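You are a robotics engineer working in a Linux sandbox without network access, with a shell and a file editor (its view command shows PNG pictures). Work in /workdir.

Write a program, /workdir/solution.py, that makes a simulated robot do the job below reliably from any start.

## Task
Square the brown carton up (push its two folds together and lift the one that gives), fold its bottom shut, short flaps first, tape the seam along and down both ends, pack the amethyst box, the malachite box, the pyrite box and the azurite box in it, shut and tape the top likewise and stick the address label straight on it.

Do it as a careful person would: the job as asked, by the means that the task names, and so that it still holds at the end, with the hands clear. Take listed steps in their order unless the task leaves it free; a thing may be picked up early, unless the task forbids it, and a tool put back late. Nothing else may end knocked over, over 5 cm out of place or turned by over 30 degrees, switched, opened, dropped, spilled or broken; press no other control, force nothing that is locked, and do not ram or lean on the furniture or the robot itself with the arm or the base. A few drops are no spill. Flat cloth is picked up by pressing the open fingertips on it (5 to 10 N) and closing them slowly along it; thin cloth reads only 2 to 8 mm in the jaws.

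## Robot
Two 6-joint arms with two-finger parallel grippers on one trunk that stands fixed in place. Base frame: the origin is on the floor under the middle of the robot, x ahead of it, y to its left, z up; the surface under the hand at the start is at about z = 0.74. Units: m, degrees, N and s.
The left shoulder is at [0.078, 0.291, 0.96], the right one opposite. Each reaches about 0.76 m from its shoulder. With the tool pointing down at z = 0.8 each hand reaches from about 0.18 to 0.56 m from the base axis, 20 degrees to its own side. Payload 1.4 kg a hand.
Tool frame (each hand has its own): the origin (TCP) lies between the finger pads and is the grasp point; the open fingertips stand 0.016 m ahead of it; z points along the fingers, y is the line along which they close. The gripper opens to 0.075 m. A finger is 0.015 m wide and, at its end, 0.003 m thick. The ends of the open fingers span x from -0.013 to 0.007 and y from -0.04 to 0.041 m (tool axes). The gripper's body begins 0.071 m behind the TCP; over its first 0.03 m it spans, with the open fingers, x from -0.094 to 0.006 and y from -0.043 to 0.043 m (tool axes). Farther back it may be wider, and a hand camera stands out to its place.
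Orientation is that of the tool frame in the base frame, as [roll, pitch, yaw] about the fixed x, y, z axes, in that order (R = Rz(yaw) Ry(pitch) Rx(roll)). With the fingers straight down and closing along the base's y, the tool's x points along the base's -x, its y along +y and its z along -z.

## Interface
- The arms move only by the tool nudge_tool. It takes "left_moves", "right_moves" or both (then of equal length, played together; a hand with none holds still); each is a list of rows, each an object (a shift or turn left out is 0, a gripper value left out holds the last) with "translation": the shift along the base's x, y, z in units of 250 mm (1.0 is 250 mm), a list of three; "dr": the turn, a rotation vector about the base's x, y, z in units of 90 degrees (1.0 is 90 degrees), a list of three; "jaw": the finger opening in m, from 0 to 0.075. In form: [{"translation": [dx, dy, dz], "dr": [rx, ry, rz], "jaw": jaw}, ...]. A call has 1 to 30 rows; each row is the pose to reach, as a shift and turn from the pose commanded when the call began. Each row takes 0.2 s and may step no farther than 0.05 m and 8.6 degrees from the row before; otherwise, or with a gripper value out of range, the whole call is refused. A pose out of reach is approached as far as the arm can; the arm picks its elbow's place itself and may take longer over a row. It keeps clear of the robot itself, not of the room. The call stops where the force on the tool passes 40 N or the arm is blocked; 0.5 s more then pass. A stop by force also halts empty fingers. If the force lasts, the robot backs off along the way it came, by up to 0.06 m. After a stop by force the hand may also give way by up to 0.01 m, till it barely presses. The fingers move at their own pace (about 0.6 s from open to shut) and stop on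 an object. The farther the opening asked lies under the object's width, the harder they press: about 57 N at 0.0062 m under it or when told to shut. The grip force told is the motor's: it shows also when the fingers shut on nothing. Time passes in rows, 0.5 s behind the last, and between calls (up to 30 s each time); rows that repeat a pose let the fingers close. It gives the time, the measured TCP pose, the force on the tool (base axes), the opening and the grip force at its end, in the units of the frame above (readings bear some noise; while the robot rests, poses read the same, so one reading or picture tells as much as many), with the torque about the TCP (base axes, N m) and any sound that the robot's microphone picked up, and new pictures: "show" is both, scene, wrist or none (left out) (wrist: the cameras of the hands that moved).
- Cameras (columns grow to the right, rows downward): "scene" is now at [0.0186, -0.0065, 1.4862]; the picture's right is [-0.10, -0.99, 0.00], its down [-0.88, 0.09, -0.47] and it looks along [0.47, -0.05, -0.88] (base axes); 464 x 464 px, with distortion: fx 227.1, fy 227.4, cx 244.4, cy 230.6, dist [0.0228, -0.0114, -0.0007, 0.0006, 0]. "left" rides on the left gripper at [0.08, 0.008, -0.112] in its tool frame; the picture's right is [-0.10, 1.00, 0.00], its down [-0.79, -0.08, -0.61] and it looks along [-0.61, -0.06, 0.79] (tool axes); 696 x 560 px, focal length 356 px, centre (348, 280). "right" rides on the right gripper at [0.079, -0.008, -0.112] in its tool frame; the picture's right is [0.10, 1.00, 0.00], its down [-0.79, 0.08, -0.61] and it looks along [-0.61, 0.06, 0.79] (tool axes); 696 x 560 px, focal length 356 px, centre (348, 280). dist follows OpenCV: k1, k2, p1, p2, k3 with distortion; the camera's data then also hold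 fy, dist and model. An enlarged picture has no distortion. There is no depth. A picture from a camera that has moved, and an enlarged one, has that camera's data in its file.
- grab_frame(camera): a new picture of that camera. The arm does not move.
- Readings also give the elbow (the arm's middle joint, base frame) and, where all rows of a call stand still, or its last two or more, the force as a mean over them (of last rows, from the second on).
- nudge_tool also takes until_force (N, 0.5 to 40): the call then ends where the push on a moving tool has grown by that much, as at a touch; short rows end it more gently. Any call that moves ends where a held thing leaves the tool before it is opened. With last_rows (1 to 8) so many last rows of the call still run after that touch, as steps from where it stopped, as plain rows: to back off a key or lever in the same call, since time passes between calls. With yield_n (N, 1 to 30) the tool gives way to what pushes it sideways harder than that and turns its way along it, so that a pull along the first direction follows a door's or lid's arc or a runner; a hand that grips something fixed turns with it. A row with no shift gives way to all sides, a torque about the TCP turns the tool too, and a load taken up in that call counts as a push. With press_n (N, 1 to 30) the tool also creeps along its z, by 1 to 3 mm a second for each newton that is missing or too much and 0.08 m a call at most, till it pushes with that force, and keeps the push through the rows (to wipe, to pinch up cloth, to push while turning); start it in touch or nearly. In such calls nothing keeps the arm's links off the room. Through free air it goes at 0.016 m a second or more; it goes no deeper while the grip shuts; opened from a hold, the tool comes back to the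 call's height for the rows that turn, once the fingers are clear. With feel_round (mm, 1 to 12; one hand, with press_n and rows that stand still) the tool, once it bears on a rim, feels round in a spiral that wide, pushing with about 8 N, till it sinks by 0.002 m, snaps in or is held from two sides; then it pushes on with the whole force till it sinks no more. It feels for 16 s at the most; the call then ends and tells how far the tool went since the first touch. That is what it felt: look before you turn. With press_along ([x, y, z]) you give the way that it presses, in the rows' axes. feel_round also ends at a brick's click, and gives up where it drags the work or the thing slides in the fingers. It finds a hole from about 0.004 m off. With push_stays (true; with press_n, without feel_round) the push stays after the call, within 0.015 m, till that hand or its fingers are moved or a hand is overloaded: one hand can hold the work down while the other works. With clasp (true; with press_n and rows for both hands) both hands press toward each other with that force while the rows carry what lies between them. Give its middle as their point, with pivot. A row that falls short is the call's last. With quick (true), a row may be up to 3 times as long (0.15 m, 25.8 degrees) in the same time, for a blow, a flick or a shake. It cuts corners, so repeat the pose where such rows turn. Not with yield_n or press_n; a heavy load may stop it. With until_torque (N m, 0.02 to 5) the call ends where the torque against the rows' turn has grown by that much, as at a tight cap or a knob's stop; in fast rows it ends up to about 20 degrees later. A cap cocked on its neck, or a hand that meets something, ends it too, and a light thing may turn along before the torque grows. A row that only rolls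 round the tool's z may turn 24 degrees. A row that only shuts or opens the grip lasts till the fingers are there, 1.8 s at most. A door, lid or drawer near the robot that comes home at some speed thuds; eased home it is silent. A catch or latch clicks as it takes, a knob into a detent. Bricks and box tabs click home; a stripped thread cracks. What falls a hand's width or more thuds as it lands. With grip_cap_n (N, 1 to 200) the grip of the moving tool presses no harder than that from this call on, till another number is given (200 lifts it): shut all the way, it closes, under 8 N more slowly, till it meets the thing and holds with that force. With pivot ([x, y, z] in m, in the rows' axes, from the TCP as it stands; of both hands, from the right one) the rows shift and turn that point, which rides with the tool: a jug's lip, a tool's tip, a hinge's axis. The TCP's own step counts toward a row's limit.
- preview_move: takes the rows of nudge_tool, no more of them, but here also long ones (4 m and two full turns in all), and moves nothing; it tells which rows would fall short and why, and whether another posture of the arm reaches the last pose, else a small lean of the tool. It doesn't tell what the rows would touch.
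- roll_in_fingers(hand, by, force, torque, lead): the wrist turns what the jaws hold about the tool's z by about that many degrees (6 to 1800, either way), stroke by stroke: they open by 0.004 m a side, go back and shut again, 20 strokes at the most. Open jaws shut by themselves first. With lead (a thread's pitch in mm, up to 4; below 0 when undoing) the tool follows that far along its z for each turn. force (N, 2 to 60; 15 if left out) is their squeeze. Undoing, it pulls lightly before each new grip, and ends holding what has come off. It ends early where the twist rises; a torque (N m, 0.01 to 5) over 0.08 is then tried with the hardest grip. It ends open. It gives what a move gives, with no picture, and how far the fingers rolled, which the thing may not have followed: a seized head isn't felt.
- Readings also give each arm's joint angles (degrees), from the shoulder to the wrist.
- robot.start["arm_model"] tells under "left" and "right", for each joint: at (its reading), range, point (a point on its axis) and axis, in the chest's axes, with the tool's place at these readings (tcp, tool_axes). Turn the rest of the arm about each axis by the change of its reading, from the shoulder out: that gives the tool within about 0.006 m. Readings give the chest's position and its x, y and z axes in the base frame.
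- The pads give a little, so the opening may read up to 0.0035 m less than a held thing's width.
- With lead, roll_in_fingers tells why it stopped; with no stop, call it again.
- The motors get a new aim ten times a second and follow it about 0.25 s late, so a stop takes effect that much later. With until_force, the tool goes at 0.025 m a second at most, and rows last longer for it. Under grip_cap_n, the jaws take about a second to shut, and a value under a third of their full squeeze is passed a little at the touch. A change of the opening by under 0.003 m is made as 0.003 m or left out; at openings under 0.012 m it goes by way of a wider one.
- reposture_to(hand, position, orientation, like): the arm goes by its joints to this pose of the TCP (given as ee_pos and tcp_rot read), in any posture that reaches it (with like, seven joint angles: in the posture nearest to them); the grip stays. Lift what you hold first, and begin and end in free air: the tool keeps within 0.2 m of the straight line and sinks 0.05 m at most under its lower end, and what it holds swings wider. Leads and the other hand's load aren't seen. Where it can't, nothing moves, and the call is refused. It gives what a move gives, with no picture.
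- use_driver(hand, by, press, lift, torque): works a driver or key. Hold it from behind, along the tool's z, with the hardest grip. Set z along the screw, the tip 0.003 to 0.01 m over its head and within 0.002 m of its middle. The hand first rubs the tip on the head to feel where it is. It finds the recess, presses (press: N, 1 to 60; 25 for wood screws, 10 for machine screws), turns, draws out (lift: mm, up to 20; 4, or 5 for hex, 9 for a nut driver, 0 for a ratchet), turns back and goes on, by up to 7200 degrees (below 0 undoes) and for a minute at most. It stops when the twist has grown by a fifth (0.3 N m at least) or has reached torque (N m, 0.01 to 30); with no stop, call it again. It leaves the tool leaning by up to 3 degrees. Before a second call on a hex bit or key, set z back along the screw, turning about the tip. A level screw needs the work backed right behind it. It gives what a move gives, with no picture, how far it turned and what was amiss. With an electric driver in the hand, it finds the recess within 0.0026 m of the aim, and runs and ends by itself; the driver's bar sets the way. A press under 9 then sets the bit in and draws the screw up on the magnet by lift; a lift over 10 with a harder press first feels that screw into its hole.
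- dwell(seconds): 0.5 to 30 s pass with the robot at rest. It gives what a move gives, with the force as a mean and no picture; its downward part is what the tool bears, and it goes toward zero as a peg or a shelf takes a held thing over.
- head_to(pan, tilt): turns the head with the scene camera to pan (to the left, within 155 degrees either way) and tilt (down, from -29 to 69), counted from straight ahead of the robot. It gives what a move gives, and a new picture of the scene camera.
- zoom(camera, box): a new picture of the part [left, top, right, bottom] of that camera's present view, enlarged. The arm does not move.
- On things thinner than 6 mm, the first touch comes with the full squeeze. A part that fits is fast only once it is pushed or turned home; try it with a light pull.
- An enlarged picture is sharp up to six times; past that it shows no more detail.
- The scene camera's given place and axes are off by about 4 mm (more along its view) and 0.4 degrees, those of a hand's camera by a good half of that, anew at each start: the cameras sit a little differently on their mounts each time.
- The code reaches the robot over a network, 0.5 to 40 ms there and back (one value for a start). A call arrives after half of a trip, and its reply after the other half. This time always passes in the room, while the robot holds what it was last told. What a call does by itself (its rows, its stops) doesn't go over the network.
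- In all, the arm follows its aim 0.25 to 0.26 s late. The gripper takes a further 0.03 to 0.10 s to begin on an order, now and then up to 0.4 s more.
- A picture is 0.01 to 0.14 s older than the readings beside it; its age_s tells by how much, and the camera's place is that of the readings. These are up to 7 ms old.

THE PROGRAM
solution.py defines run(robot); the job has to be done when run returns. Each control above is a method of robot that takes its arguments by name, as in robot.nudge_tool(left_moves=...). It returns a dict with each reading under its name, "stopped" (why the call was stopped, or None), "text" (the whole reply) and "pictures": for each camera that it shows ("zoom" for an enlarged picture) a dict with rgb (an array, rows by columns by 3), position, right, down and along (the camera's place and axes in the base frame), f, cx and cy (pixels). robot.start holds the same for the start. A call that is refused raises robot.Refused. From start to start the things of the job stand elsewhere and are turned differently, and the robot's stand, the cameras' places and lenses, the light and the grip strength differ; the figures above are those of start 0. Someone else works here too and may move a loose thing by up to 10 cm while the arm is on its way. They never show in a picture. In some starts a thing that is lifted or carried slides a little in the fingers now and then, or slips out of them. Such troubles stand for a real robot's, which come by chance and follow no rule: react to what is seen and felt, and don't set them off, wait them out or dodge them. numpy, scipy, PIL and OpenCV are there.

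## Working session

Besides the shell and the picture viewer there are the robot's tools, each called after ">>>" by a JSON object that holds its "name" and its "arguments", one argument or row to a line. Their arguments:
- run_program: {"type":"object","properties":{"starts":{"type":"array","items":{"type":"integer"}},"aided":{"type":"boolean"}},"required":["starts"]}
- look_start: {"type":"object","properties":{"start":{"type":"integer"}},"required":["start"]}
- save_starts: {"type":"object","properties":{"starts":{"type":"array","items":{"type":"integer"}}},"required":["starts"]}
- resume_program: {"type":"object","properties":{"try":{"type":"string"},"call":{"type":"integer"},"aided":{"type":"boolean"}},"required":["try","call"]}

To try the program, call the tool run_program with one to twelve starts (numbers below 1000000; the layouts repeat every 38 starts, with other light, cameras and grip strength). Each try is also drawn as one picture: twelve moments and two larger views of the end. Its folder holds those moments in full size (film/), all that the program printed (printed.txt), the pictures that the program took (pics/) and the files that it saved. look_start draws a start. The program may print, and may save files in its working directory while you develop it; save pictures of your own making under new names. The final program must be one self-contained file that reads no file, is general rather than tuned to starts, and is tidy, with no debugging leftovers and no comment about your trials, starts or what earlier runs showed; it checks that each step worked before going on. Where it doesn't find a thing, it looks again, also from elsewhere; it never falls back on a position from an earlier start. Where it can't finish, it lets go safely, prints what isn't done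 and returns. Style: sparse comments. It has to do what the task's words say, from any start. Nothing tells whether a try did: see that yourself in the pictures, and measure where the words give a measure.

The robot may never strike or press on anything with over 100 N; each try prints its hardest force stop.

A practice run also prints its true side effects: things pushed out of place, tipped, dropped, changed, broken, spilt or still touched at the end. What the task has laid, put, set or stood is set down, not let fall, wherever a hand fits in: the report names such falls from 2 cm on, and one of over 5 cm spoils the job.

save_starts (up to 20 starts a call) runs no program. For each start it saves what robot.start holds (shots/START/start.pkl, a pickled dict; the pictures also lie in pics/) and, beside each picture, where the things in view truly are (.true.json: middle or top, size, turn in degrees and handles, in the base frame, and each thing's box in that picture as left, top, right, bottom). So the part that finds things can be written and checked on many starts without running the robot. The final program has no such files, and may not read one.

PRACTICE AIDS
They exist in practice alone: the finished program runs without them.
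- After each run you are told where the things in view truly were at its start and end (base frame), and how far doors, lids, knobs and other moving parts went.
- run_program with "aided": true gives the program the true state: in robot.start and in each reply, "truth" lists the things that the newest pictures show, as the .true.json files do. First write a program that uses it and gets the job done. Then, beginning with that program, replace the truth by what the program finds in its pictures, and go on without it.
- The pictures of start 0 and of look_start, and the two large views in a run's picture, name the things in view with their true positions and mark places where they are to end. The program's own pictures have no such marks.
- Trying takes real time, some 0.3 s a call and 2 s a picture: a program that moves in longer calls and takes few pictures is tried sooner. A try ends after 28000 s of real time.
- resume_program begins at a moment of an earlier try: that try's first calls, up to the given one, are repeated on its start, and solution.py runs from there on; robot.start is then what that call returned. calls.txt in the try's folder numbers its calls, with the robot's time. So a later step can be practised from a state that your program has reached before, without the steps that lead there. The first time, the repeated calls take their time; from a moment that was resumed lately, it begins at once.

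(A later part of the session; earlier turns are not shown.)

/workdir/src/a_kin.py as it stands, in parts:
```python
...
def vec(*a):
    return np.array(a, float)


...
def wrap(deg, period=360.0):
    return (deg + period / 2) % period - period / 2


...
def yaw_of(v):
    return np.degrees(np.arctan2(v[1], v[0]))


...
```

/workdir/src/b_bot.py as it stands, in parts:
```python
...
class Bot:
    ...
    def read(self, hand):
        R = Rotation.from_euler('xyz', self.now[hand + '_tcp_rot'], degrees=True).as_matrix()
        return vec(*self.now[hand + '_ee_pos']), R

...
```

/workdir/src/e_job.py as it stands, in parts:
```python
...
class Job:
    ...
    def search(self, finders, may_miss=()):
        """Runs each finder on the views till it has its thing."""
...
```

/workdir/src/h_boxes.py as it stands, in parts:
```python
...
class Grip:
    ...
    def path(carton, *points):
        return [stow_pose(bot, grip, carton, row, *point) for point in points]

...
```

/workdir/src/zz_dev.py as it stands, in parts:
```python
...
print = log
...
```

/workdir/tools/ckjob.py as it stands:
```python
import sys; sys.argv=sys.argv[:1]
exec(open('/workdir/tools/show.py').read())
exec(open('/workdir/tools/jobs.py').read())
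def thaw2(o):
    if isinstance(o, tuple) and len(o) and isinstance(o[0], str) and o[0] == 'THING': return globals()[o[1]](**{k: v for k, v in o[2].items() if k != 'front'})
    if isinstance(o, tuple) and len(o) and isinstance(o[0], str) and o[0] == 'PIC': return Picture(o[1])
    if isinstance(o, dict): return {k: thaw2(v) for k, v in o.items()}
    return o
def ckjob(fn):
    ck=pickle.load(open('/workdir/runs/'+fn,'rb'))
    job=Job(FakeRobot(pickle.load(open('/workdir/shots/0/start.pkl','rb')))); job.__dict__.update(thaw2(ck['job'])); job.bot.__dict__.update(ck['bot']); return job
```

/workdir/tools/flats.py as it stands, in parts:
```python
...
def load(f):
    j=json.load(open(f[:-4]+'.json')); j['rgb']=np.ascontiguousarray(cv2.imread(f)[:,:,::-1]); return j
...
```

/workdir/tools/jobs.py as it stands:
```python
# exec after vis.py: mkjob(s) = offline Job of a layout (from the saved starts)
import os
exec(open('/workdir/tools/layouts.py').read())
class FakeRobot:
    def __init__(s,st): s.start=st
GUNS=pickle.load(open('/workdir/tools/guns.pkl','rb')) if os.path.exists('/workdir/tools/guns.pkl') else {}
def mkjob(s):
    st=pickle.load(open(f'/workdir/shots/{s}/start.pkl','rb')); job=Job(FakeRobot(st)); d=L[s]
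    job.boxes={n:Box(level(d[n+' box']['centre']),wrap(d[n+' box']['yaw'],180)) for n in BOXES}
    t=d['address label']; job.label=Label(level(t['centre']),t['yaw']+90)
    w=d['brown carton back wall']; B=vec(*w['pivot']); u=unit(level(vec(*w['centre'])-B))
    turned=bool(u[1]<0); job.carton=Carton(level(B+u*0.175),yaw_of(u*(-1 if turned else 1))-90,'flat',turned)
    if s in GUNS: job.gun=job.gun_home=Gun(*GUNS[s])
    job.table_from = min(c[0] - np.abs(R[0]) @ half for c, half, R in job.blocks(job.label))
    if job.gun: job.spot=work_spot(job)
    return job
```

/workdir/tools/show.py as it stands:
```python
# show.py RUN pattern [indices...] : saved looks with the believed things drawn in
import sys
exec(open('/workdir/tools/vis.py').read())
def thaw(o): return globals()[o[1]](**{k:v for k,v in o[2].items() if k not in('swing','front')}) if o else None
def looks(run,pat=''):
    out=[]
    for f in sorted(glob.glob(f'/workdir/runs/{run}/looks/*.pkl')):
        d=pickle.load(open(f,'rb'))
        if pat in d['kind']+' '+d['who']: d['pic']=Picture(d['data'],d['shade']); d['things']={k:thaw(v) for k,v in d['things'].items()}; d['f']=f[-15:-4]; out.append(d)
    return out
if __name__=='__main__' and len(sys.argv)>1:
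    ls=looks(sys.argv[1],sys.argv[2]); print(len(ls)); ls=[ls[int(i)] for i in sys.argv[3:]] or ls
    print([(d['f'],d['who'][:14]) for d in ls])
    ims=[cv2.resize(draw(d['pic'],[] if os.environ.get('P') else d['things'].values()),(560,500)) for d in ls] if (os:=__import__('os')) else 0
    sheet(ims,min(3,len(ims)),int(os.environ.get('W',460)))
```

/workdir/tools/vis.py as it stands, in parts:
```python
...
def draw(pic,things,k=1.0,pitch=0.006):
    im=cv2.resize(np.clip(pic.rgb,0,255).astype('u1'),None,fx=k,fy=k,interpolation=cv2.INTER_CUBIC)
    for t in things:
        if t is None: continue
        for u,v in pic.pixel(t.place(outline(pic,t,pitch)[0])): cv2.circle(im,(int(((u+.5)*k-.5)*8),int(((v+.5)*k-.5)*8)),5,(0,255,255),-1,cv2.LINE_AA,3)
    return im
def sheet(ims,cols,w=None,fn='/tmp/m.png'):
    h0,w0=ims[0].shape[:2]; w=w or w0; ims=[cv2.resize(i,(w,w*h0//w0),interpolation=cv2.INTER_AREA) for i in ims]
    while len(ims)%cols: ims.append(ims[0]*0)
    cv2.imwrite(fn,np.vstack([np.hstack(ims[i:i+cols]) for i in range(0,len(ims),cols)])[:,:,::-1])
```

```bash
cd /workdir && grep -E "take|free|drag|TROUBLE|==" runs/127_start338/log.txt | cut -c1-150 | head -24; grep -E "put_box|take_box" runs/127_start338/moves.txt | sed -E 's/ C\[.*| y-.*//' | cut -c1-100 | head -30; echo; head -12 runs/127_start341/log.txt | cut -c1-150;  sed -n 9,24p runs/127_start341/moves.txt | sed -E 's/ C\[.*| y-.*//' | cut -c1-100; cat > /tmp/a.py <<'E'
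exec(open('/workdir/tools/ckjob.py').read())
ls=looks('127_start338'); last=None
for d in ls:
    t=[(t['centre'],t['yaw'],t.get('tilt')) for t in d['now'].get('truth') or [] if 'pyr' in t['name']]
    if t and t!=last: print(d['f'],d['who'][:20],t); last=t
E
python3 /tmp/a.py | head -20
```

```text
== 0 survey t=0.0
== 1 calibrate t=5.2
== 2 square_up t=16.5
   take pyrite Grip(hand='left', turn=90, lean=0, side=0, depth=0.014) [1 -1 2] 0.8 [-2 -1 -1]
  TROUBLE: a move ended early: stopped in row 5 (left hand): the held thing left the tool; the commanded pose is now the measured one
   take pyrite Grip(hand='left', turn=90, lean=0, side=0, depth=0.014) [2 1 0] 0.79 [-0 1 -0]
  TROUBLE: a move ended early: stopped in row 10 (left hand): the held thing left the tool; the commanded pose is now the measured one
  TROUBLE: not found: pyrite
   take amethyst Grip(hand='left', turn=0, lean=15, side=0, depth=0.014) [2 -3 4] 0.79 [1 -3 -1]
== 3 stand_up t=268.5
  317 see rated<hover<take_by_ends<s bo[443 -112] y1 s-8 sc0.50 err[0 -0] C[440 -105 859] y-89 t90 W80 B-0/-0/1/-1 T-0/0/?/?
== 4 fold_short_flaps t=325.4
== 5 fold_long_flaps t=364.9
== 6 tape_end t=411.2
  TROUBLE: a move ended early: stopped in row 5 (right hand): the held thing left the tool; the commanded pose is now the measured one
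== 7 turn_round t=561.5
== 8 tape_end t=585.8
== 9 turn_upright t=694.3
  700 see rated<hover<take_by_ends<l bo[447 -69] y4 s-3 sc0.43 err[-1 -2] C[446 -60 859] y93 t90 W89 B100/102/90/91 T-0/0/?/?
== 10 pack t=716.9
  725 see rated<hover<take_by_ends<s up[430 -71] y1 s0 sc0.55 err[-1 -1] C[428 -64 790] y91 t90 W89 B97/101/90/? T-0/0/1/?
   take malachite Grip(hand='left', turn=0, lean=0, side=0.0, depth=0.006) [2 1 0] 0.84 [-1 0 -0]
   take azurite Grip(hand='left', turn=0, lean=0, side=0.0, depth=0.006) [2 3 -1] 0.79 [-0 0 1]
  TROUBLE: the pyrite box cannot be reached
40 settle<come_over_box<take_box< l[495 93 815] e[-1 -0 -2] w75  
42 take_box<clear_boxes<come_to_f l[496 93 793] e[-1 0 1] w75  
44 take_box<clear_boxes<come_to_f l[494 92 757] e[-1 0 2] w75  
47 grip<take_box<clear_boxes<come l[493 92 755] e[-2 0 -0] w62  
49 take_box<clear_boxes<come_to_f l[492 93 802] e[0 0 0] w45  
82 take_box<clear_boxes<come_to_f l[492 93 794] e[1 -3 4] w75  
83 settle<take_box<clear_boxes<co l[491 97 789] e[0 1 -1] w75  
85 take_box<clear_boxes<come_to_f l[492 99 754] e[1 1 0] w75  
88 grip<take_box<clear_boxes<come l[490 98 752] e[-0 1 -2] w62  
90 take_box<clear_boxes<come_to_f l[486 100 796] e[-4 2 -12] w62  
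93 travel<travel<put_box<clear_bo l[430 282 806] e[0 0 0] w30  
163 settle<come_over_box<take_box< l[481 15 818] e[0 -1 2] w71  
165 take_box<clear_boxes<come_to_f l[484 11 794] e[-1 -0 0] w71  
167 take_box<clear_boxes<come_to_f l[489 3 757] e[0 -1 1] w71  
171 grip<take_box<clear_boxes<come l[488 3 754] e[-0 -1 -2] w45  
172 take_box<clear_boxes<come_to_f l[482 9 799] e[-2 -1 -12] w45  
176 travel<travel<put_box<clear_bo l[411 323 804] e[-1 -2 -4] w45  
178 put_box<clear_boxes<come_to_fo l[415 323 750] e[4 -1 2] w45  
180 grip<put_box<clear_boxes<come_ l[415 323 750] e[4 -2 2] w70  
181 put_box<clear_boxes<come_to_fo l[409 324 809] e[-1 -1 -4] w70  
745 take_box<pack l[403 144 791] e[1 1 1] w70  
747 take_box<pack l[403 143 762] e[2 -0 -1] w70  
750 grip<take_box<pack l[402 144 761] e[0 0 -1] w46  
752 take_box<pack l[399 146 809] e[-2 2 -8] w46  
780 settle<come_over_box<take_box< l[500 203 816] e[0 -1 -1] w70  
783 take_box<pack l[504 206 791] e[2 -0 2] w70  
783 settle<take_box<pack l[502 206 788] e[-0 -0 -1] w70  
785 take_box<pack l[501 205 762] e[0 -2 0] w70  
789 grip<take_box<pack l[500 207 760] e[-1 -0 -2] w46  
790 take_box<pack l[497 207 809] e[-4 1 -8] w46  

== 0 survey t=0.0
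  cam [-6 -4] flat [519 -183] 8 False spot [370 -70] edge 0.26 gun [441 -497] 5
== 1 calibrate t=4.5
  offsets [-5 -10 0] [-5 0 0]
== 2 square_up t=15.1
   take azurite Grip(hand='left', turn=0, lean=30, side=10, depth=0.012) [4 -2 3] 0.73 [-2 0 0]
  TROUBLE: a move ended early: stopped in row 1 (left hand): the force on the tool passed its limit at 56 N (the readings are from after the stop); th
   take pyrite Grip(hand='left', turn=0, lean=0, side=-20, depth=0.01) [8 0 5] 0.69 [2 3 0]
   folds [370 -170] -12 34 found [378 -173] -8 31
  176 see rated<square_up ly[388 -101] y-10 s-3 sc0.57 err  y-99 t0 W? B?/-0/?/0 T?/-0/?/?
== 3 stand_up t=175.9
  182 see rated<hover<raise_up<stand ly[388 -101] y-10 s-3 sc0.58 err[-1 -3] C[383 -102 814] y-99 t0 W92 B0/-0/0/0 T0/?/?/0
33 travel<travel<park<come_over_b r[148 -484 933] e[-1 2 2] w0   
36 travel<travel<come_over_box<ta l[442 214 820] e[1 -2 6] w70  
37 settle<come_over_box<take_box< l[443 216 815] e[2 -0 1] w70  
40 take_box<clear_boxes<come_to_f l[450 214 789] e[-2 1 -2] w70  
40 settle<take_box<clear_boxes<co l[451 214 791] e[-0 1 -0] w70  
42 take_box<clear_boxes<come_to_f l[457 214 759] e[-1 0 0] w70  
46 grip<take_box<clear_boxes<come l[459 214 759] e[1 0 1] w50  
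47 take_box<clear_boxes<come_to_f l[442 216 806] e[-1 2 -5] w46  
49 travel<travel<put_box<clear_bo l[404 245 804] e[-2 -2 -4] w46  
51 put_box<clear_boxes<come_to_fo l[417 250 765] e[8 -3 17] w46  
52 grip<put_box<clear_boxes<come_ l[415 250 758] e[0 0 0] w70  
53 draw_back<try_to<let_go_safely l[413 251 759] e[-2 0 -4] w67  
55 draw_back<try_to<let_go_safely l[392 241 804] e[1 -1 -2] w67  
56 draw_back<try_to<let_go_safely l[389 242 842] e[-2 -1 -4] w67  
57 draw_back<try_to<let_go_safely r[148 -483 934] e[-1 1 -3] w0  
60 travel<travel<park<try_to<let_ l[148 495 927] e[-0 -1 -4] w67 r[149 -486 931] e[-0 -0 0] w0   
00005.2_000 views<search<look_ro [([0.494, 0.102, 0.757], 165.0, 0)]
00060.0_014 views<search<look_ro [([0.488, 0.104, 0.757], 165.0, 0)]
00102.6_021 views<search<look_ro [([0.441, 0.22, 0.771], -10.0, 90)]
00183.7_050 views<search<look_ro [([0.375, 0.267, 0.771], -168.0, 90)]
```

```bash
cd /workdir && sed -n 1,236p src/d_eye.py
```

```text
# ------------------------------------------------------------------ vision

SAG = 0.012


class Picture:
    """An undistorted picture; shade holds balls (middles, radii) that may hide things in it."""

    def __init__(self, data, shade=None):
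        self.eye = vec(*data['position'])
        self.axes = np.array([data['right'], data['down'], data['along']], float)
        self.f, self.cx, self.cy = data['f'], data['cx'], data['cy']
        self.rgb = data['rgb'].astype(np.float32)
        self.shade = shade
        self.slopes = {}
        log = np.log(cv2.GaussianBlur(self.rgb, (0, 0), 0.8) + 4)
        red, yellow, light = log[..., 0] - log[..., 1], log[..., 1] - log[..., 2], log[..., 1]
        wood = (red > 0.04) & (red < 0.4) & (yellow > 0.17) & (yellow < 0.62) & (light > 3.8)
        wood = wood if wood.mean() > 0.02 else light > 0
        # Wood and card set the white balance: grey things come out at 0, 0.
        self.red = red - np.median(red[wood]) + 0.19
        self.yellow = yellow - np.median(yellow[wood]) + 0.35
        self.light = light - np.median(light[wood])

    def pixel(self, P):
        d = (np.asarray(P) - self.eye) @ self.axes.T
        z = np.maximum(d[..., 2], 1e-3)
        return np.stack([self.cx + self.f * d[..., 0] / z, self.cy + self.f * d[..., 1] / z], axis=-1)

    def point(self, pixels, z):
        pixels = np.asarray(pixels, float)
        u, v = (pixels[..., 0] - self.cx) / self.f, (pixels[..., 1] - self.cy) / self.f
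        ray = np.stack([u, v, np.ones_like(u)], axis=-1) @ self.axes
        return self.eye + ray * ((z - self.eye[2]) / np.minimum(ray[..., 2], -1e-3))[..., None]

    def scale(self, P):
        return self.f / max((np.asarray(P) - self.eye) @ self.axes[2], 0.05)

    def sample(self, image, P):
        uv = self.pixel(P).astype(np.float32)
        flat = uv.reshape(-1, uv.shape[-2], 2)
        out = np.concatenate([cv2.remap(image, flat[i:i + 30000], None, cv2.INTER_LINEAR) for i in range(0, len(flat), 30000)])
        return out.reshape(uv.shape[:-1] + image.shape[2:])

    def shows(self, P, parts=()):
        """Which points are inside the picture and hidden neither by the arms nor by these cuboids."""
        uv = self.pixel(P)
        seen = (uv > 3).all(axis=1) & (uv < np.array(self.rgb.shape[1::-1]) - 4).all(axis=1)
        sight = self.eye - P
        if self.shade is not None:
            middles, radii = self.shade
            d = middles[None] - P[:, None]
            t = np.clip(np.einsum('nmk,nk->nm', d, sight) / (sight ** 2).sum(axis=1)[:, None], 0, 1)
            seen &= (np.linalg.norm(d - t[..., None] * sight[:, None], axis=2) > radii).all(axis=1)
        for centre, half, R in parts:
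            start, way, half = (P - centre) @ R, sight @ R + 1e-12, np.maximum(half - 0.0004, 1e-5)
            t0, t1 = (-half - start) / way, (half - start) / way
            seen &= np.maximum(np.minimum(t0, t1).max(axis=1), 0) >= np.maximum(t0, t1).min(axis=1)
        return seen

    def edges(self, blur):
        """The colour structure tensor, scaled so that a step of any width reads as its height."""
        blur = round(max(blur, 0.7) * 2) / 2
        if blur not in self.slopes:
            tones = np.dstack([self.light, 0.8 * self.yellow, 2.5 * (self.red - 0.45 * self.yellow)]).astype(np.float32)
            tones = cv2.GaussianBlur(tones, (0, 0), blur) * np.float32(2.5 * np.hypot(blur, 1.1))
            gy, gx = np.gradient(tones, axis=(0, 1))
            self.slopes[blur] = np.dstack([(gx * gx).sum(axis=2), (gx * gy).sum(axis=2), (gy * gy).sum(axis=2)])
        return self.slopes[blur]

    def mask(self, colour, glare=False):
        """With glare, also the yellow that is overexposed, and with it some sunlit wood."""
        r, y, light, clipped = self.red, self.yellow, self.light, self.rgb[..., 0] > 240
        return {'amethyst': lambda: (y < -0.16) & (r > 0.06),
                'azurite': lambda: (y < -0.2) & (r < -0.08) & (r < -0.25 * y - 0.16),
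                'malachite': lambda: (r < -0.18) & (y > 0.06),
                'pyrite': lambda: ((r > -0.1) & (r < 0.3 * y)
                                   & ((y > 0.52) | np.where(clipped, glare & (y - 2 * r > 0.32), y > np.maximum(r + 0.33, 0.41)))),
                'red': lambda: (r > 0.5) & (y < 0.4 * r),
                'white': lambda: (np.hypot(r, y) < 0.15) & (light > -0.15)}[colour]()


def blobs(mask, least):
    contours = cv2.findContours(mask.astype(np.uint8), cv2.RETR_EXTERNAL, cv2.CHAIN_APPROX_NONE)[0]
    return [c[:, 0] for c in contours if len(c) >= least]


def footprint(pic, outline, z):
    """Middle, yaw, length and width of the least rectangle round an outline that lies at this height."""
    (x, y), (a, b), yaw = cv2.minAreaRect(pic.point(outline, z)[:, :2].astype(np.float32) * 1000)
    return vec(x, y, 0) / 1000, wrap(yaw + 90 * (b > a), 180), max(a, b) / 1000, min(a, b) / 1000


def cuboid_edges(centre, half, R):
    corners = centre + (CORNERS * half) @ R.T
    return [(corners[i], corners[j]) for i, j in itertools.combinations(range(8), 2)
            if np.abs(CORNERS[i] - CORNERS[j]).sum() == 2 and np.linalg.norm(corners[i] - corners[j]) > 0.006]


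def dots(lines, pitch):
    """Points along the lines, and the direction at each."""
    points, ways = [], []
    for p, q in lines:
        n = max(1, round(np.linalg.norm(q - p) / pitch))
        points.append(p + np.outer((np.arange(n) + 0.5) / n, q - p))
        ways.append(np.tile(unit(q - p), (n, 1)))
    return np.vstack(points), np.vstack(ways)


def outline(pic, thing, pitch):
    """Dots on those edges of a thing that the picture can show, in the thing's own axes."""
    points, ways = dots([e for part in thing.parts() for e in cuboid_edges(*part)] + thing.marks(), pitch)
    seen = pic.shows(thing.place(points), [(thing.place(c), half, rot(UP, thing.yaw) @ R) for c, half, R in thing.solids()])
    return points[seen], ways[seen]


def evidence(pic, P, ways, blur, shifts):
    """For each shift, how well (0 to 1) the picture has edges along the ways at the points."""
    along = pic.pixel(P + ways * 0.002) - pic.pixel(P)
    tx, ty = (along / np.linalg.norm(along, axis=1, keepdims=True)).T
    J = pic.sample(pic.edges(blur * pic.scale(P.mean(axis=0))), P[None] + shifts[:, None])
    across = J[..., 0] * ty * ty - 2 * J[..., 1] * tx * ty + J[..., 2] * tx * tx
    step = np.sqrt(np.maximum(across - 2 * (J[..., 0] + J[..., 2] - across), 0))
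    return (step / (step + 0.1)).mean(axis=1)


def fit(pic, thing, reach=0.012, swing=6.0, rise=0.0):
    """Shifts and turns a thing till its edges match the picture; gives it with its score."""
    size = max(np.linalg.norm(half[:2]) for _, half, _ in thing.bulk())
    score = 0.0
    for step in (size / 30, size / 80, size / 250):
        points, ways = outline(pic, thing, size / 12)
        if len(points) < 12:
            return thing, 0.0
        turn = np.degrees(step / size) * 1.3
        line, lift, yaws = (np.arange(-np.ceil(a / b), np.ceil(a / b) + 0.5) * b
                            for a, b in ((reach, step), (rise, step * 2), (swing, turn)))
        shifts = np.stack(np.meshgrid(line, line, lift), axis=-1).reshape(-1, 3)
        scores = np.array([evidence(pic, thing.centre + points @ rot(UP, thing.yaw + a).T,
                                    ways @ rot(UP, thing.yaw + a).T, step * 0.7, shifts) for a in yaws])
        i, j = np.unravel_index(scores.argmax(), scores.shape)
        thing, score = replace(thing, centre=thing.centre + shifts[j], yaw=thing.yaw + yaws[i]), scores[i, j]
        reach, swing, rise = step * 1.2, turn * 1.2, rise and step * 2
    return thing, score


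def fit_tilted(pic, thing, pivot):
    """Refines a fit for one point of the thing, allowing for a camera that is not tilted as it reads."""
    points, ways = outline(pic, thing, 0.004)

    def misfit(x, blur):
        R = rot(UP, thing.yaw) @ from_rotvec(np.radians(x[3:]))
        return -evidence(pic, thing.place(pivot) + x[:3] / 1000 + (points - pivot) @ R.T, ways @ R.T, blur / 1000, np.zeros((1, 3)))[0]
    x = np.zeros(6)
    for blur in (1.5, 0.7, 0.7, 0.3):
        x = minimize(misfit, x, (blur,), 'Nelder-Mead', options={'initial_simplex': x + np.eye(7, 6) * 2 * blur}).x
    return replace(thing, centre=thing.place(pivot) + x[:3] / 1000 - rot(UP, thing.yaw + x[5]) @ pivot, yaw=thing.yaw + x[5])


def best_fit(tries, least):
    thing, score = max(tries, key=lambda t: t[1], default=(None, 0))
    return thing if score >= least else None


def on_table(P):
    return 0.12 < P[0] < 0.8 and -0.8 < P[1] < 0.62


def find_table_edge(pic, behind):
    """How far ahead the table begins: the first change of tone all across, coming from `behind`."""
    xs, ys = np.arange(behind, 0.15, -0.003), np.linspace(-0.24, 0.3, 45)
    tones, steps = np.dstack([pic.light, pic.yellow, 2 * pic.red]).astype(np.float32), []
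    for slope in (-0.02, 0, 0.02):
        tone = pic.sample(tones, np.stack(np.broadcast_arrays(xs[:, None] + ys * slope, ys, TABLE), axis=-1))
        change = [np.median(part, axis=1) for part in np.split(tone[4:] - tone[:-4], 3, axis=1)]
        steps.append(np.linalg.norm(change, axis=2).min(axis=0))
    return next((x - 0.01 for x, step in zip(xs, np.max(steps, axis=0)) if step > 0.12), xs[-1])


def is_card(pic, P):
    """The share of these places, as far as they show, that has the colour of card or wood."""
    P = P[pic.shows(P)]
    return len(P) and np.mean((np.abs(pic.sample(pic.red, P) - 0.22) < 0.15) & (np.abs(pic.sample(pic.yellow, P) - 0.35) < 0.17))


def weakest_side(pic, flat):
    """The edge evidence of that side of the flat carton which matches worst; one that doesn't show counts as doubtful."""
    scores = []
    for side in rectangle(0.118, 0.1765, TABLE + 0.008):
        points, ways = dots([side], 0.008)
        seen, turn = pic.shows(flat.place(points)), rot(UP, flat.yaw)
        shifts = np.outer(np.arange(-0.004, 0.0045, 0.001), np.cross(turn @ ways[0], UP))
        scores.append(evidence(pic, flat.place(points[seen]), ways[seen] @ turn.T, 0.001, shifts).max() if seen.sum() > 6 else 0.25)
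    return min(scores)


def find_flat(pics, last=None):
    """The flat carton: where it was, or by the two dark slots between its upper flaps."""
    face, tries = np.array([(x, y, TABLE + 0.011) for x in np.linspace(-0.1, 0.1, 9) for y in np.linspace(-0.16, 0.16, 13)]), []
    for pic in pics:
        size = int(0.011 * pic.scale((0.4, -0.15, TABLE))) | 1
        dark = cv2.morphologyEx(pic.light, cv2.MORPH_BLACKHAT, np.ones((size, size), np.uint8))
        guesses = [last] if last else []
        for slot in (blob for least in (0.25, 0.5, 0.8) for blob in blobs((dark > least) & (pic.yellow > 0.15), 30)):
            middle, yaw, length, width = footprint(pic, slot, TABLE + 0.011)
            if 0.03 < length < 0.085 and width < 0.012 and on_table(middle):
                for end, turned in itertools.product((1, -1), (False, True)):
                    guess = Carton(middle - rot(UP, yaw) @ vec(0.082 * end, -0.035 if turned else 0.035, 0), yaw, 'flat', turned)
                    if all(guess.differs(other, 0.006, 2) for other in guesses if other.turned == turned):
                        guesses.append(guess)
        for guess in guesses:
            if is_card(pic, guess.place(face)) > 0.8:
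                flat, score = fit(pic, guess, 0.02, 5)
                tries.append((flat, score * min(1, 0.3 + pic.shows(flat.place(face)).mean()) + weakest_side(pic, flat)))
    return best_fit(tries, 0.68)


def shows_box(pic, name, box, blocks=()):
    """Whether the lid has its colour there, as far as it can be seen."""
    lid = box.place(dots(rectangle(0.028, 0.019, TABLE + BOX[2]), 0.008)[0])
    seen = lid[pic.shows(lid, blocks) & (pic.sample(pic.rgb, lid)[:, 1] < 250)]
    return len(seen) <= 8 or pic.sample(cv2.dilate(pic.mask(name, True).astype(np.float32), np.ones((7, 7))), seen).mean() > 0.6


def find_box(pics, name):
    tries = []
    for pic, glare in itertools.product(pics, {False, name == 'pyrite'}):
        lid = cv2.morphologyEx(pic.mask(name, glare).astype(np.uint8), cv2.MORPH_CLOSE, np.ones((5, 5), np.uint8))
        for blob in blobs(lid, 60):
            middle, yaw, length, width = footprint(pic, blob, TABLE + BOX[2] - 0.004)
            if 0.045 < length < 0.095 and 0.03 < width < 0.075 and on_table(middle):
                tries += [(pic, fit(pic, Box(middle, yaw + a), 0.009, 14)) for a in ((0, 90) if length < width * 1.15 else (0,))]
    return best_fit([(box, score * (1 if shows_box(pic, name, box) else 0.75)) for pic, (box, score) in tries], 0.45)
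```

```bash
cd /workdir && cat > /tmp/a.py <<'E'
exec(open('/workdir/tools/ckjob.py').read())
ls=looks('127_start338')
print([(d['f'],d['who'][:12],d['kind'][:1]) for d in ls if 95<float(d['f'].split('_')[0])<200])
sel=[d for d in ls if d['f'] in('00102.6_021.pkl'[:-4],'00183.7_050')]+[d for d in ls if d['kind']=='left' and float(d['f'].split('_')[0])>800][:1]+[d for d in ls if d['kind']=='left' and 'come_over' in d['who'] and float(d['f'].split('_')[0])>800][:1]
l2=looks('127_start341'); sel+=[d for d in l2 if 30<float(d['f'].split('_')[0])<62 and ('plan_move' in d['who'] or 'views' in d['who'])][:2]
sheet([cv2.resize(draw(d['pic'],[t for t in d['things'].values() if t]),(560,500)) for d in sel],3,520)
E
python3 /tmp/a.py; sed -n 20,40p runs/127_start338/moves.txt | sed -E 's/ C\[.*| y-.*//' | cut -c1-100; grep -n "" runs/127_start341/calls.txt | sed -n 28,38p | cut -c1-200
```

```text
[('00102.6_021', 'views<search', 's'), ('00102.6_022', 'views<search', 's'), ('00102.6_023', 'views<search', 's'), ('00104.4_024', 'views<search', 's'), ('00104.4_025', 'views<search', 's'), ('00104.4_026', 'views<search', 's'), ('00104.4_027', 'views<search', 's'), ('00106.2_028', 'views<search', 's'), ('00106.2_029', 'views<search', 's'), ('00106.2_030', 'views<search', 's'), ('00106.2_031', 'views<search', 's'), ('00113.6_032', 'views<search', 'r'), ('00121.1_033', 'views<search', 'r'), ('00130.1_034', 'views<search', 'l'), ('00138.4_035', 'views<search', 's'), ('00138.4_036', 'views<search', 's'), ('00138.4_037', 'views<search', 's'), ('00140.2_038', 'views<search', 's'), ('00140.2_039', 'views<search', 's'), ('00140.2_040', 'views<search', 's'), ('00140.2_041', 'views<search', 's'), ('00141.9_042', 'views<search', 's'), ('00141.9_043', 'views<search', 's'), ('00141.9_044', 'views<search',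 's'), ('00141.9_045', 'views<search', 's'), ('00143.4_046', 'find<look_ro', 's'), ('00155.2_047', 'plan_move<cl', 's'), ('00162.9_048', 'come_over_bo', 'l'), ('00165.1_049', 'take_box<cle', 'l'), ('00183.7_050', 'views<search', 's'), ('00183.7_051', 'views<search', 's'), ('00183.7_052', 'views<search', 's'), ('00183.7_053', 'find<look_ro', 's')]
55 draw_back<try_to<let_go_safely r[144 -497 938] e[-0 -0 -2] w0  
59 travel<travel<park<try_to<let_ l[147 485 931] e[1 -2 0] w42 r[144 -497 930] e[0 1 -0] w0  
60 travel<travel<park<look_round< l[147 485 931] e[0 -2 0] w42 r[144 -497 930] e[0 1 -1] w0  
74 travel<travel<park<clear_boxes l[147 485 931] e[0 -2 0] w42 r[144 -497 930] e[0 1 -1] w0  
75 travel<travel<park<come_over_b r[144 -497 930] e[0 1 -1] w0  
80 travel<travel<come_over_box<ta l[489 95 819] e[-0 -1 2] w75  
82 take_box<clear_boxes<come_to_f l[492 93 794] e[1 -3 4] w75  
83 settle<take_box<clear_boxes<co l[491 97 789] e[0 1 -1] w75  
85 take_box<clear_boxes<come_to_f l[492 99 754] e[1 1 0] w75  
88 grip<take_box<clear_boxes<come l[490 98 752] e[-0 1 -2] w62  
90 take_box<clear_boxes<come_to_f l[486 100 796] e[-4 2 -12] w62  
93 travel<travel<put_box<clear_bo l[430 282 806] e[0 0 0] w30  
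94 draw_back<try_to<let_go_safely l[428 284 808] e[-2 1 -3] w21  
96 grip<draw_back<try_to<let_go_s l[428 283 808] e[-2 1 -3] w33  
97 draw_back<try_to<let_go_safely l[430 283 857] e[-1 1 -4] w33  
98 draw_back<try_to<let_go_safely l[431 283 898] e[-0 1 -3] w33  
99 draw_back<try_to<let_go_safely r[144 -497 934] e[-0 -0 -1] w0  
102 travel<travel<park<try_to<let_ l[148 486 931] e[1 -0 0] w33 r[144 -498 931] e[1 -0 -0] w0  
103 travel<travel<park<look_round< l[148 487 931] e[1 -0 0] w33 r[144 -498 931] e[1 -0 -0] w0  
114 travel<travel<views<search<loo r[598 -194 871] e[-1 1 2] w75  
118 travel<travel<park<views<searc r[145 -500 931] e[1 -2 -0] w75  
28:28 40.6 s grab_frame
29:29 42.3 s nudge_tool
30:30 45.6 s nudge_tool
31:31 47.2 s nudge_tool
32:32 48.8 s nudge_tool
33:33 51.1 s nudge_tool
34:34 52.0 s nudge_tool
35:35 53.2 s nudge_tool
36:36 54.7 s nudge_tool
37:37 56.0 s nudge_tool
38:38 56.8 s nudge_tool
```

View /tmp/m.png

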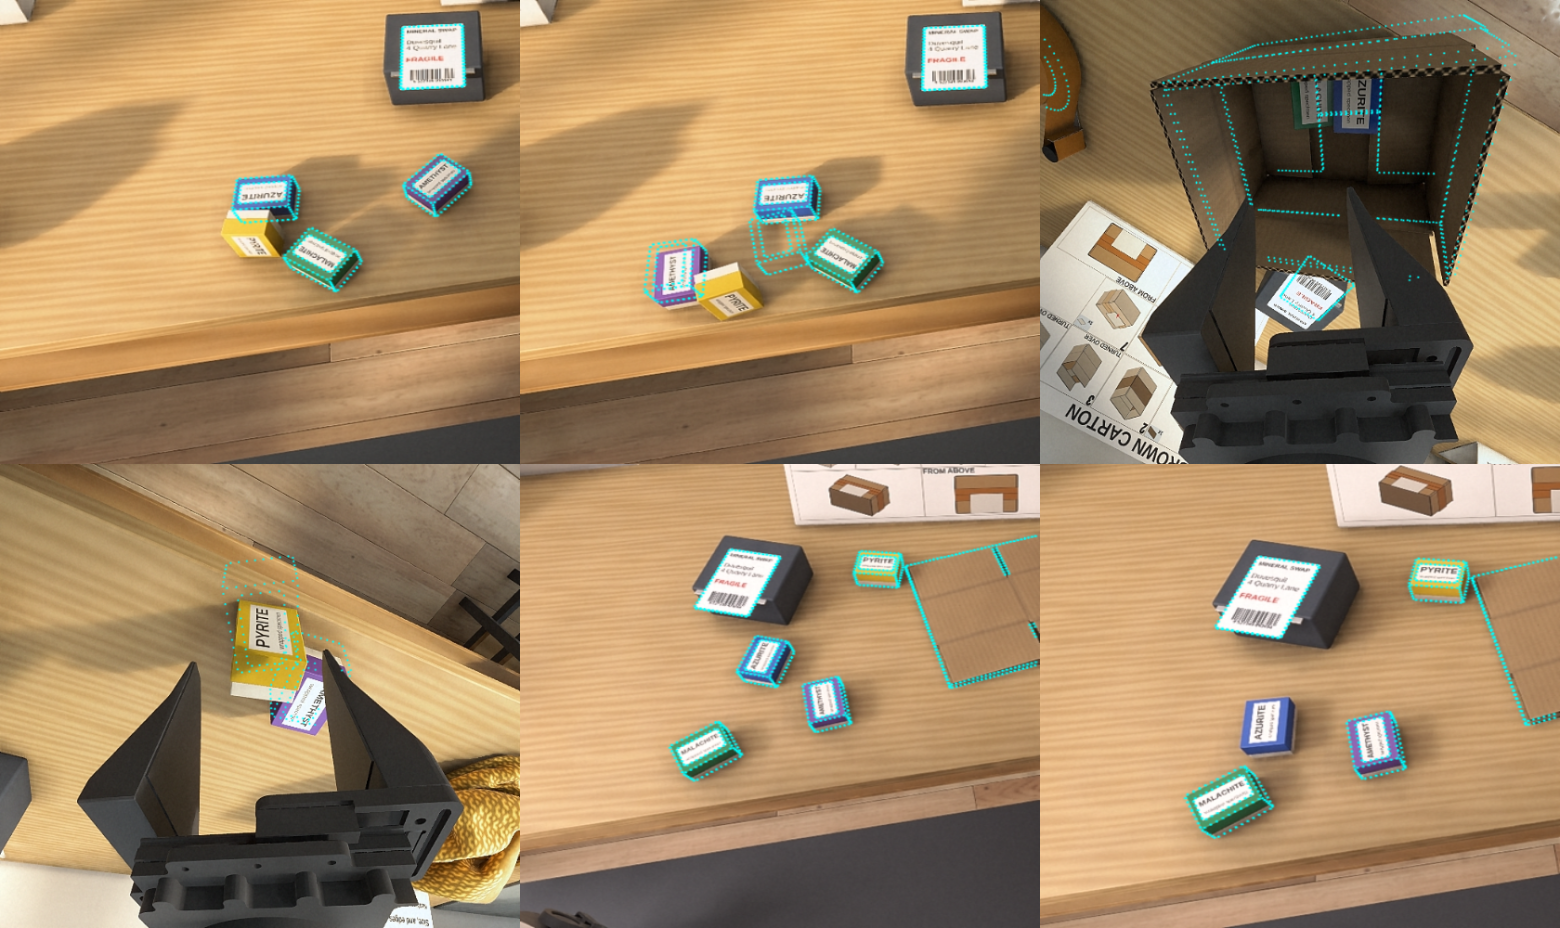

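```bash
cd /workdir && cat > /tmp/lab.py <<'E'
exec(open('/workdir/tools/ckjob.py').read())
import os,re
rows=[]
for run in sorted(glob.glob('/workdir/runs/'+os.environ.get('G','12[6-9]_start*'))):
    if not os.path.exists(run+'/log.txt'): continue
    log=open(run+'/log.txt').read()
    m=re.findall(r'   plan .* (-?1)\n',log); lz=re.findall(r'   label [\d.]+ \[(\S+) (\S+) (\S+)\]',log); st=re.findall(r"stuck \('\[(.*)\]', (\S+)\)",log)
    if not m or not st: continue
    lag=[l for l in open(run+'/moves.txt') if re.match(r'\d+ lay_label<stick_label',l)]
    for f in sorted(glob.glob(run+'/looks/*.pkl'))[-30:]:
        d=pickle.load(open(f,'rb'))
        if d['who'].startswith('see_carton<lay_label'):
            now=d['now']; t=[x for x in now.get('truth') or [] if 'label' in x['name'] and 'feed' not in x['name']]
            if not t: break
            t=t[0]
            R=Rotation.from_euler('xyz',now['left_tcp_rot'],degrees=True).as_matrix(); tip=vec(*now['left_ee_pos'])+R@vec(-.003,0,.016)-d['offset']['left']
            c=vec(*t.get('centre',t.get('top'))); v=c-tip
            rows.append((int(m[-1]),int(lz[-1][2]),round(v[2]*1000),'tw',round(wrap(t['yaw']+90-yaw_of(R[:,2]))),re.findall(r'twist (\S+)',log)[-1],re.search(r'e\[(.*?)\]',lag[0])[1],st[-1],run[-12:]))
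            break
for r in sorted(rows): print(r)
E
python3 /tmp/lab.py; python3 tools/final.py 127 328 338 322 339 451 341
```

```text
(-1, -2, -27, 'tw', 2, '0.0', '-0 -2 2', ('16 16 27', '-89'), '127_start319')
(-1, 4, -46, 'tw', 1, '0.0', '4 -10 17', ('-10 -2 27', '-90'), '127_start311')
(-1, 12, -50, 'tw', 4, '0.0', '7 -12 22', ('30 4 27', '-86'), '127_start322')
(-1, 14, -59, 'tw', -5, '0.0', '6 -9 30', ('34 -6 27', '-95'), '126_start290')
(-1, 14, -57, 'tw', -6, '0.0', '8 -10 29', ('29 -8 27', '-97'), '127_start328')
(1, -12, -34, 'tw', -3, '-3.8', '-1 -6 7', ('22 2 27', '89'), '127_start331')
(1, -6, -40, 'tw', -3, '-4.1', '-1 -5 12', ('13 -7 27', '90'), '127_start340')
(1, 8, -45, 'tw', -4, '-4.7', '1 -4 17', ('23 -7 27', '-90'), '127_start310')
(1, 8, -37, 'tw', -1, '-1.2', '1 -5 10', ('21 -3 27', '89'), '127_start326')
(1, 17, -38, 'tw', 0, '-4.1', '1 -4 11', ('24 2 27', '-86'), '127_start341')
(1, 28, -50, 'tw', 1, '0.1', '-0 -7 20', ('31 -14 27', '-88'), '127_start339')
(1, 35, -43, 'tw', -1, '-0.6', '-0 -3 16', ('24 -2 27', '-89'), '127_start451')Traceback (most recent call last):
  File "/workdir/tools/final.py", line 15, in <module>
    pair=np.hstack([cv2.resize(cv2.imread(f),(W,W),interpolation=cv2.INTER_AREA) for f in (after[int(os.environ.get('K',1))],[f for f in z if aim(f)[1]>-0.3][-1])])
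                                                                                           ~~~~~^^^^^^^^^^^^^^^^^^^^^^^^^^^^
IndexError: list index out of range
```

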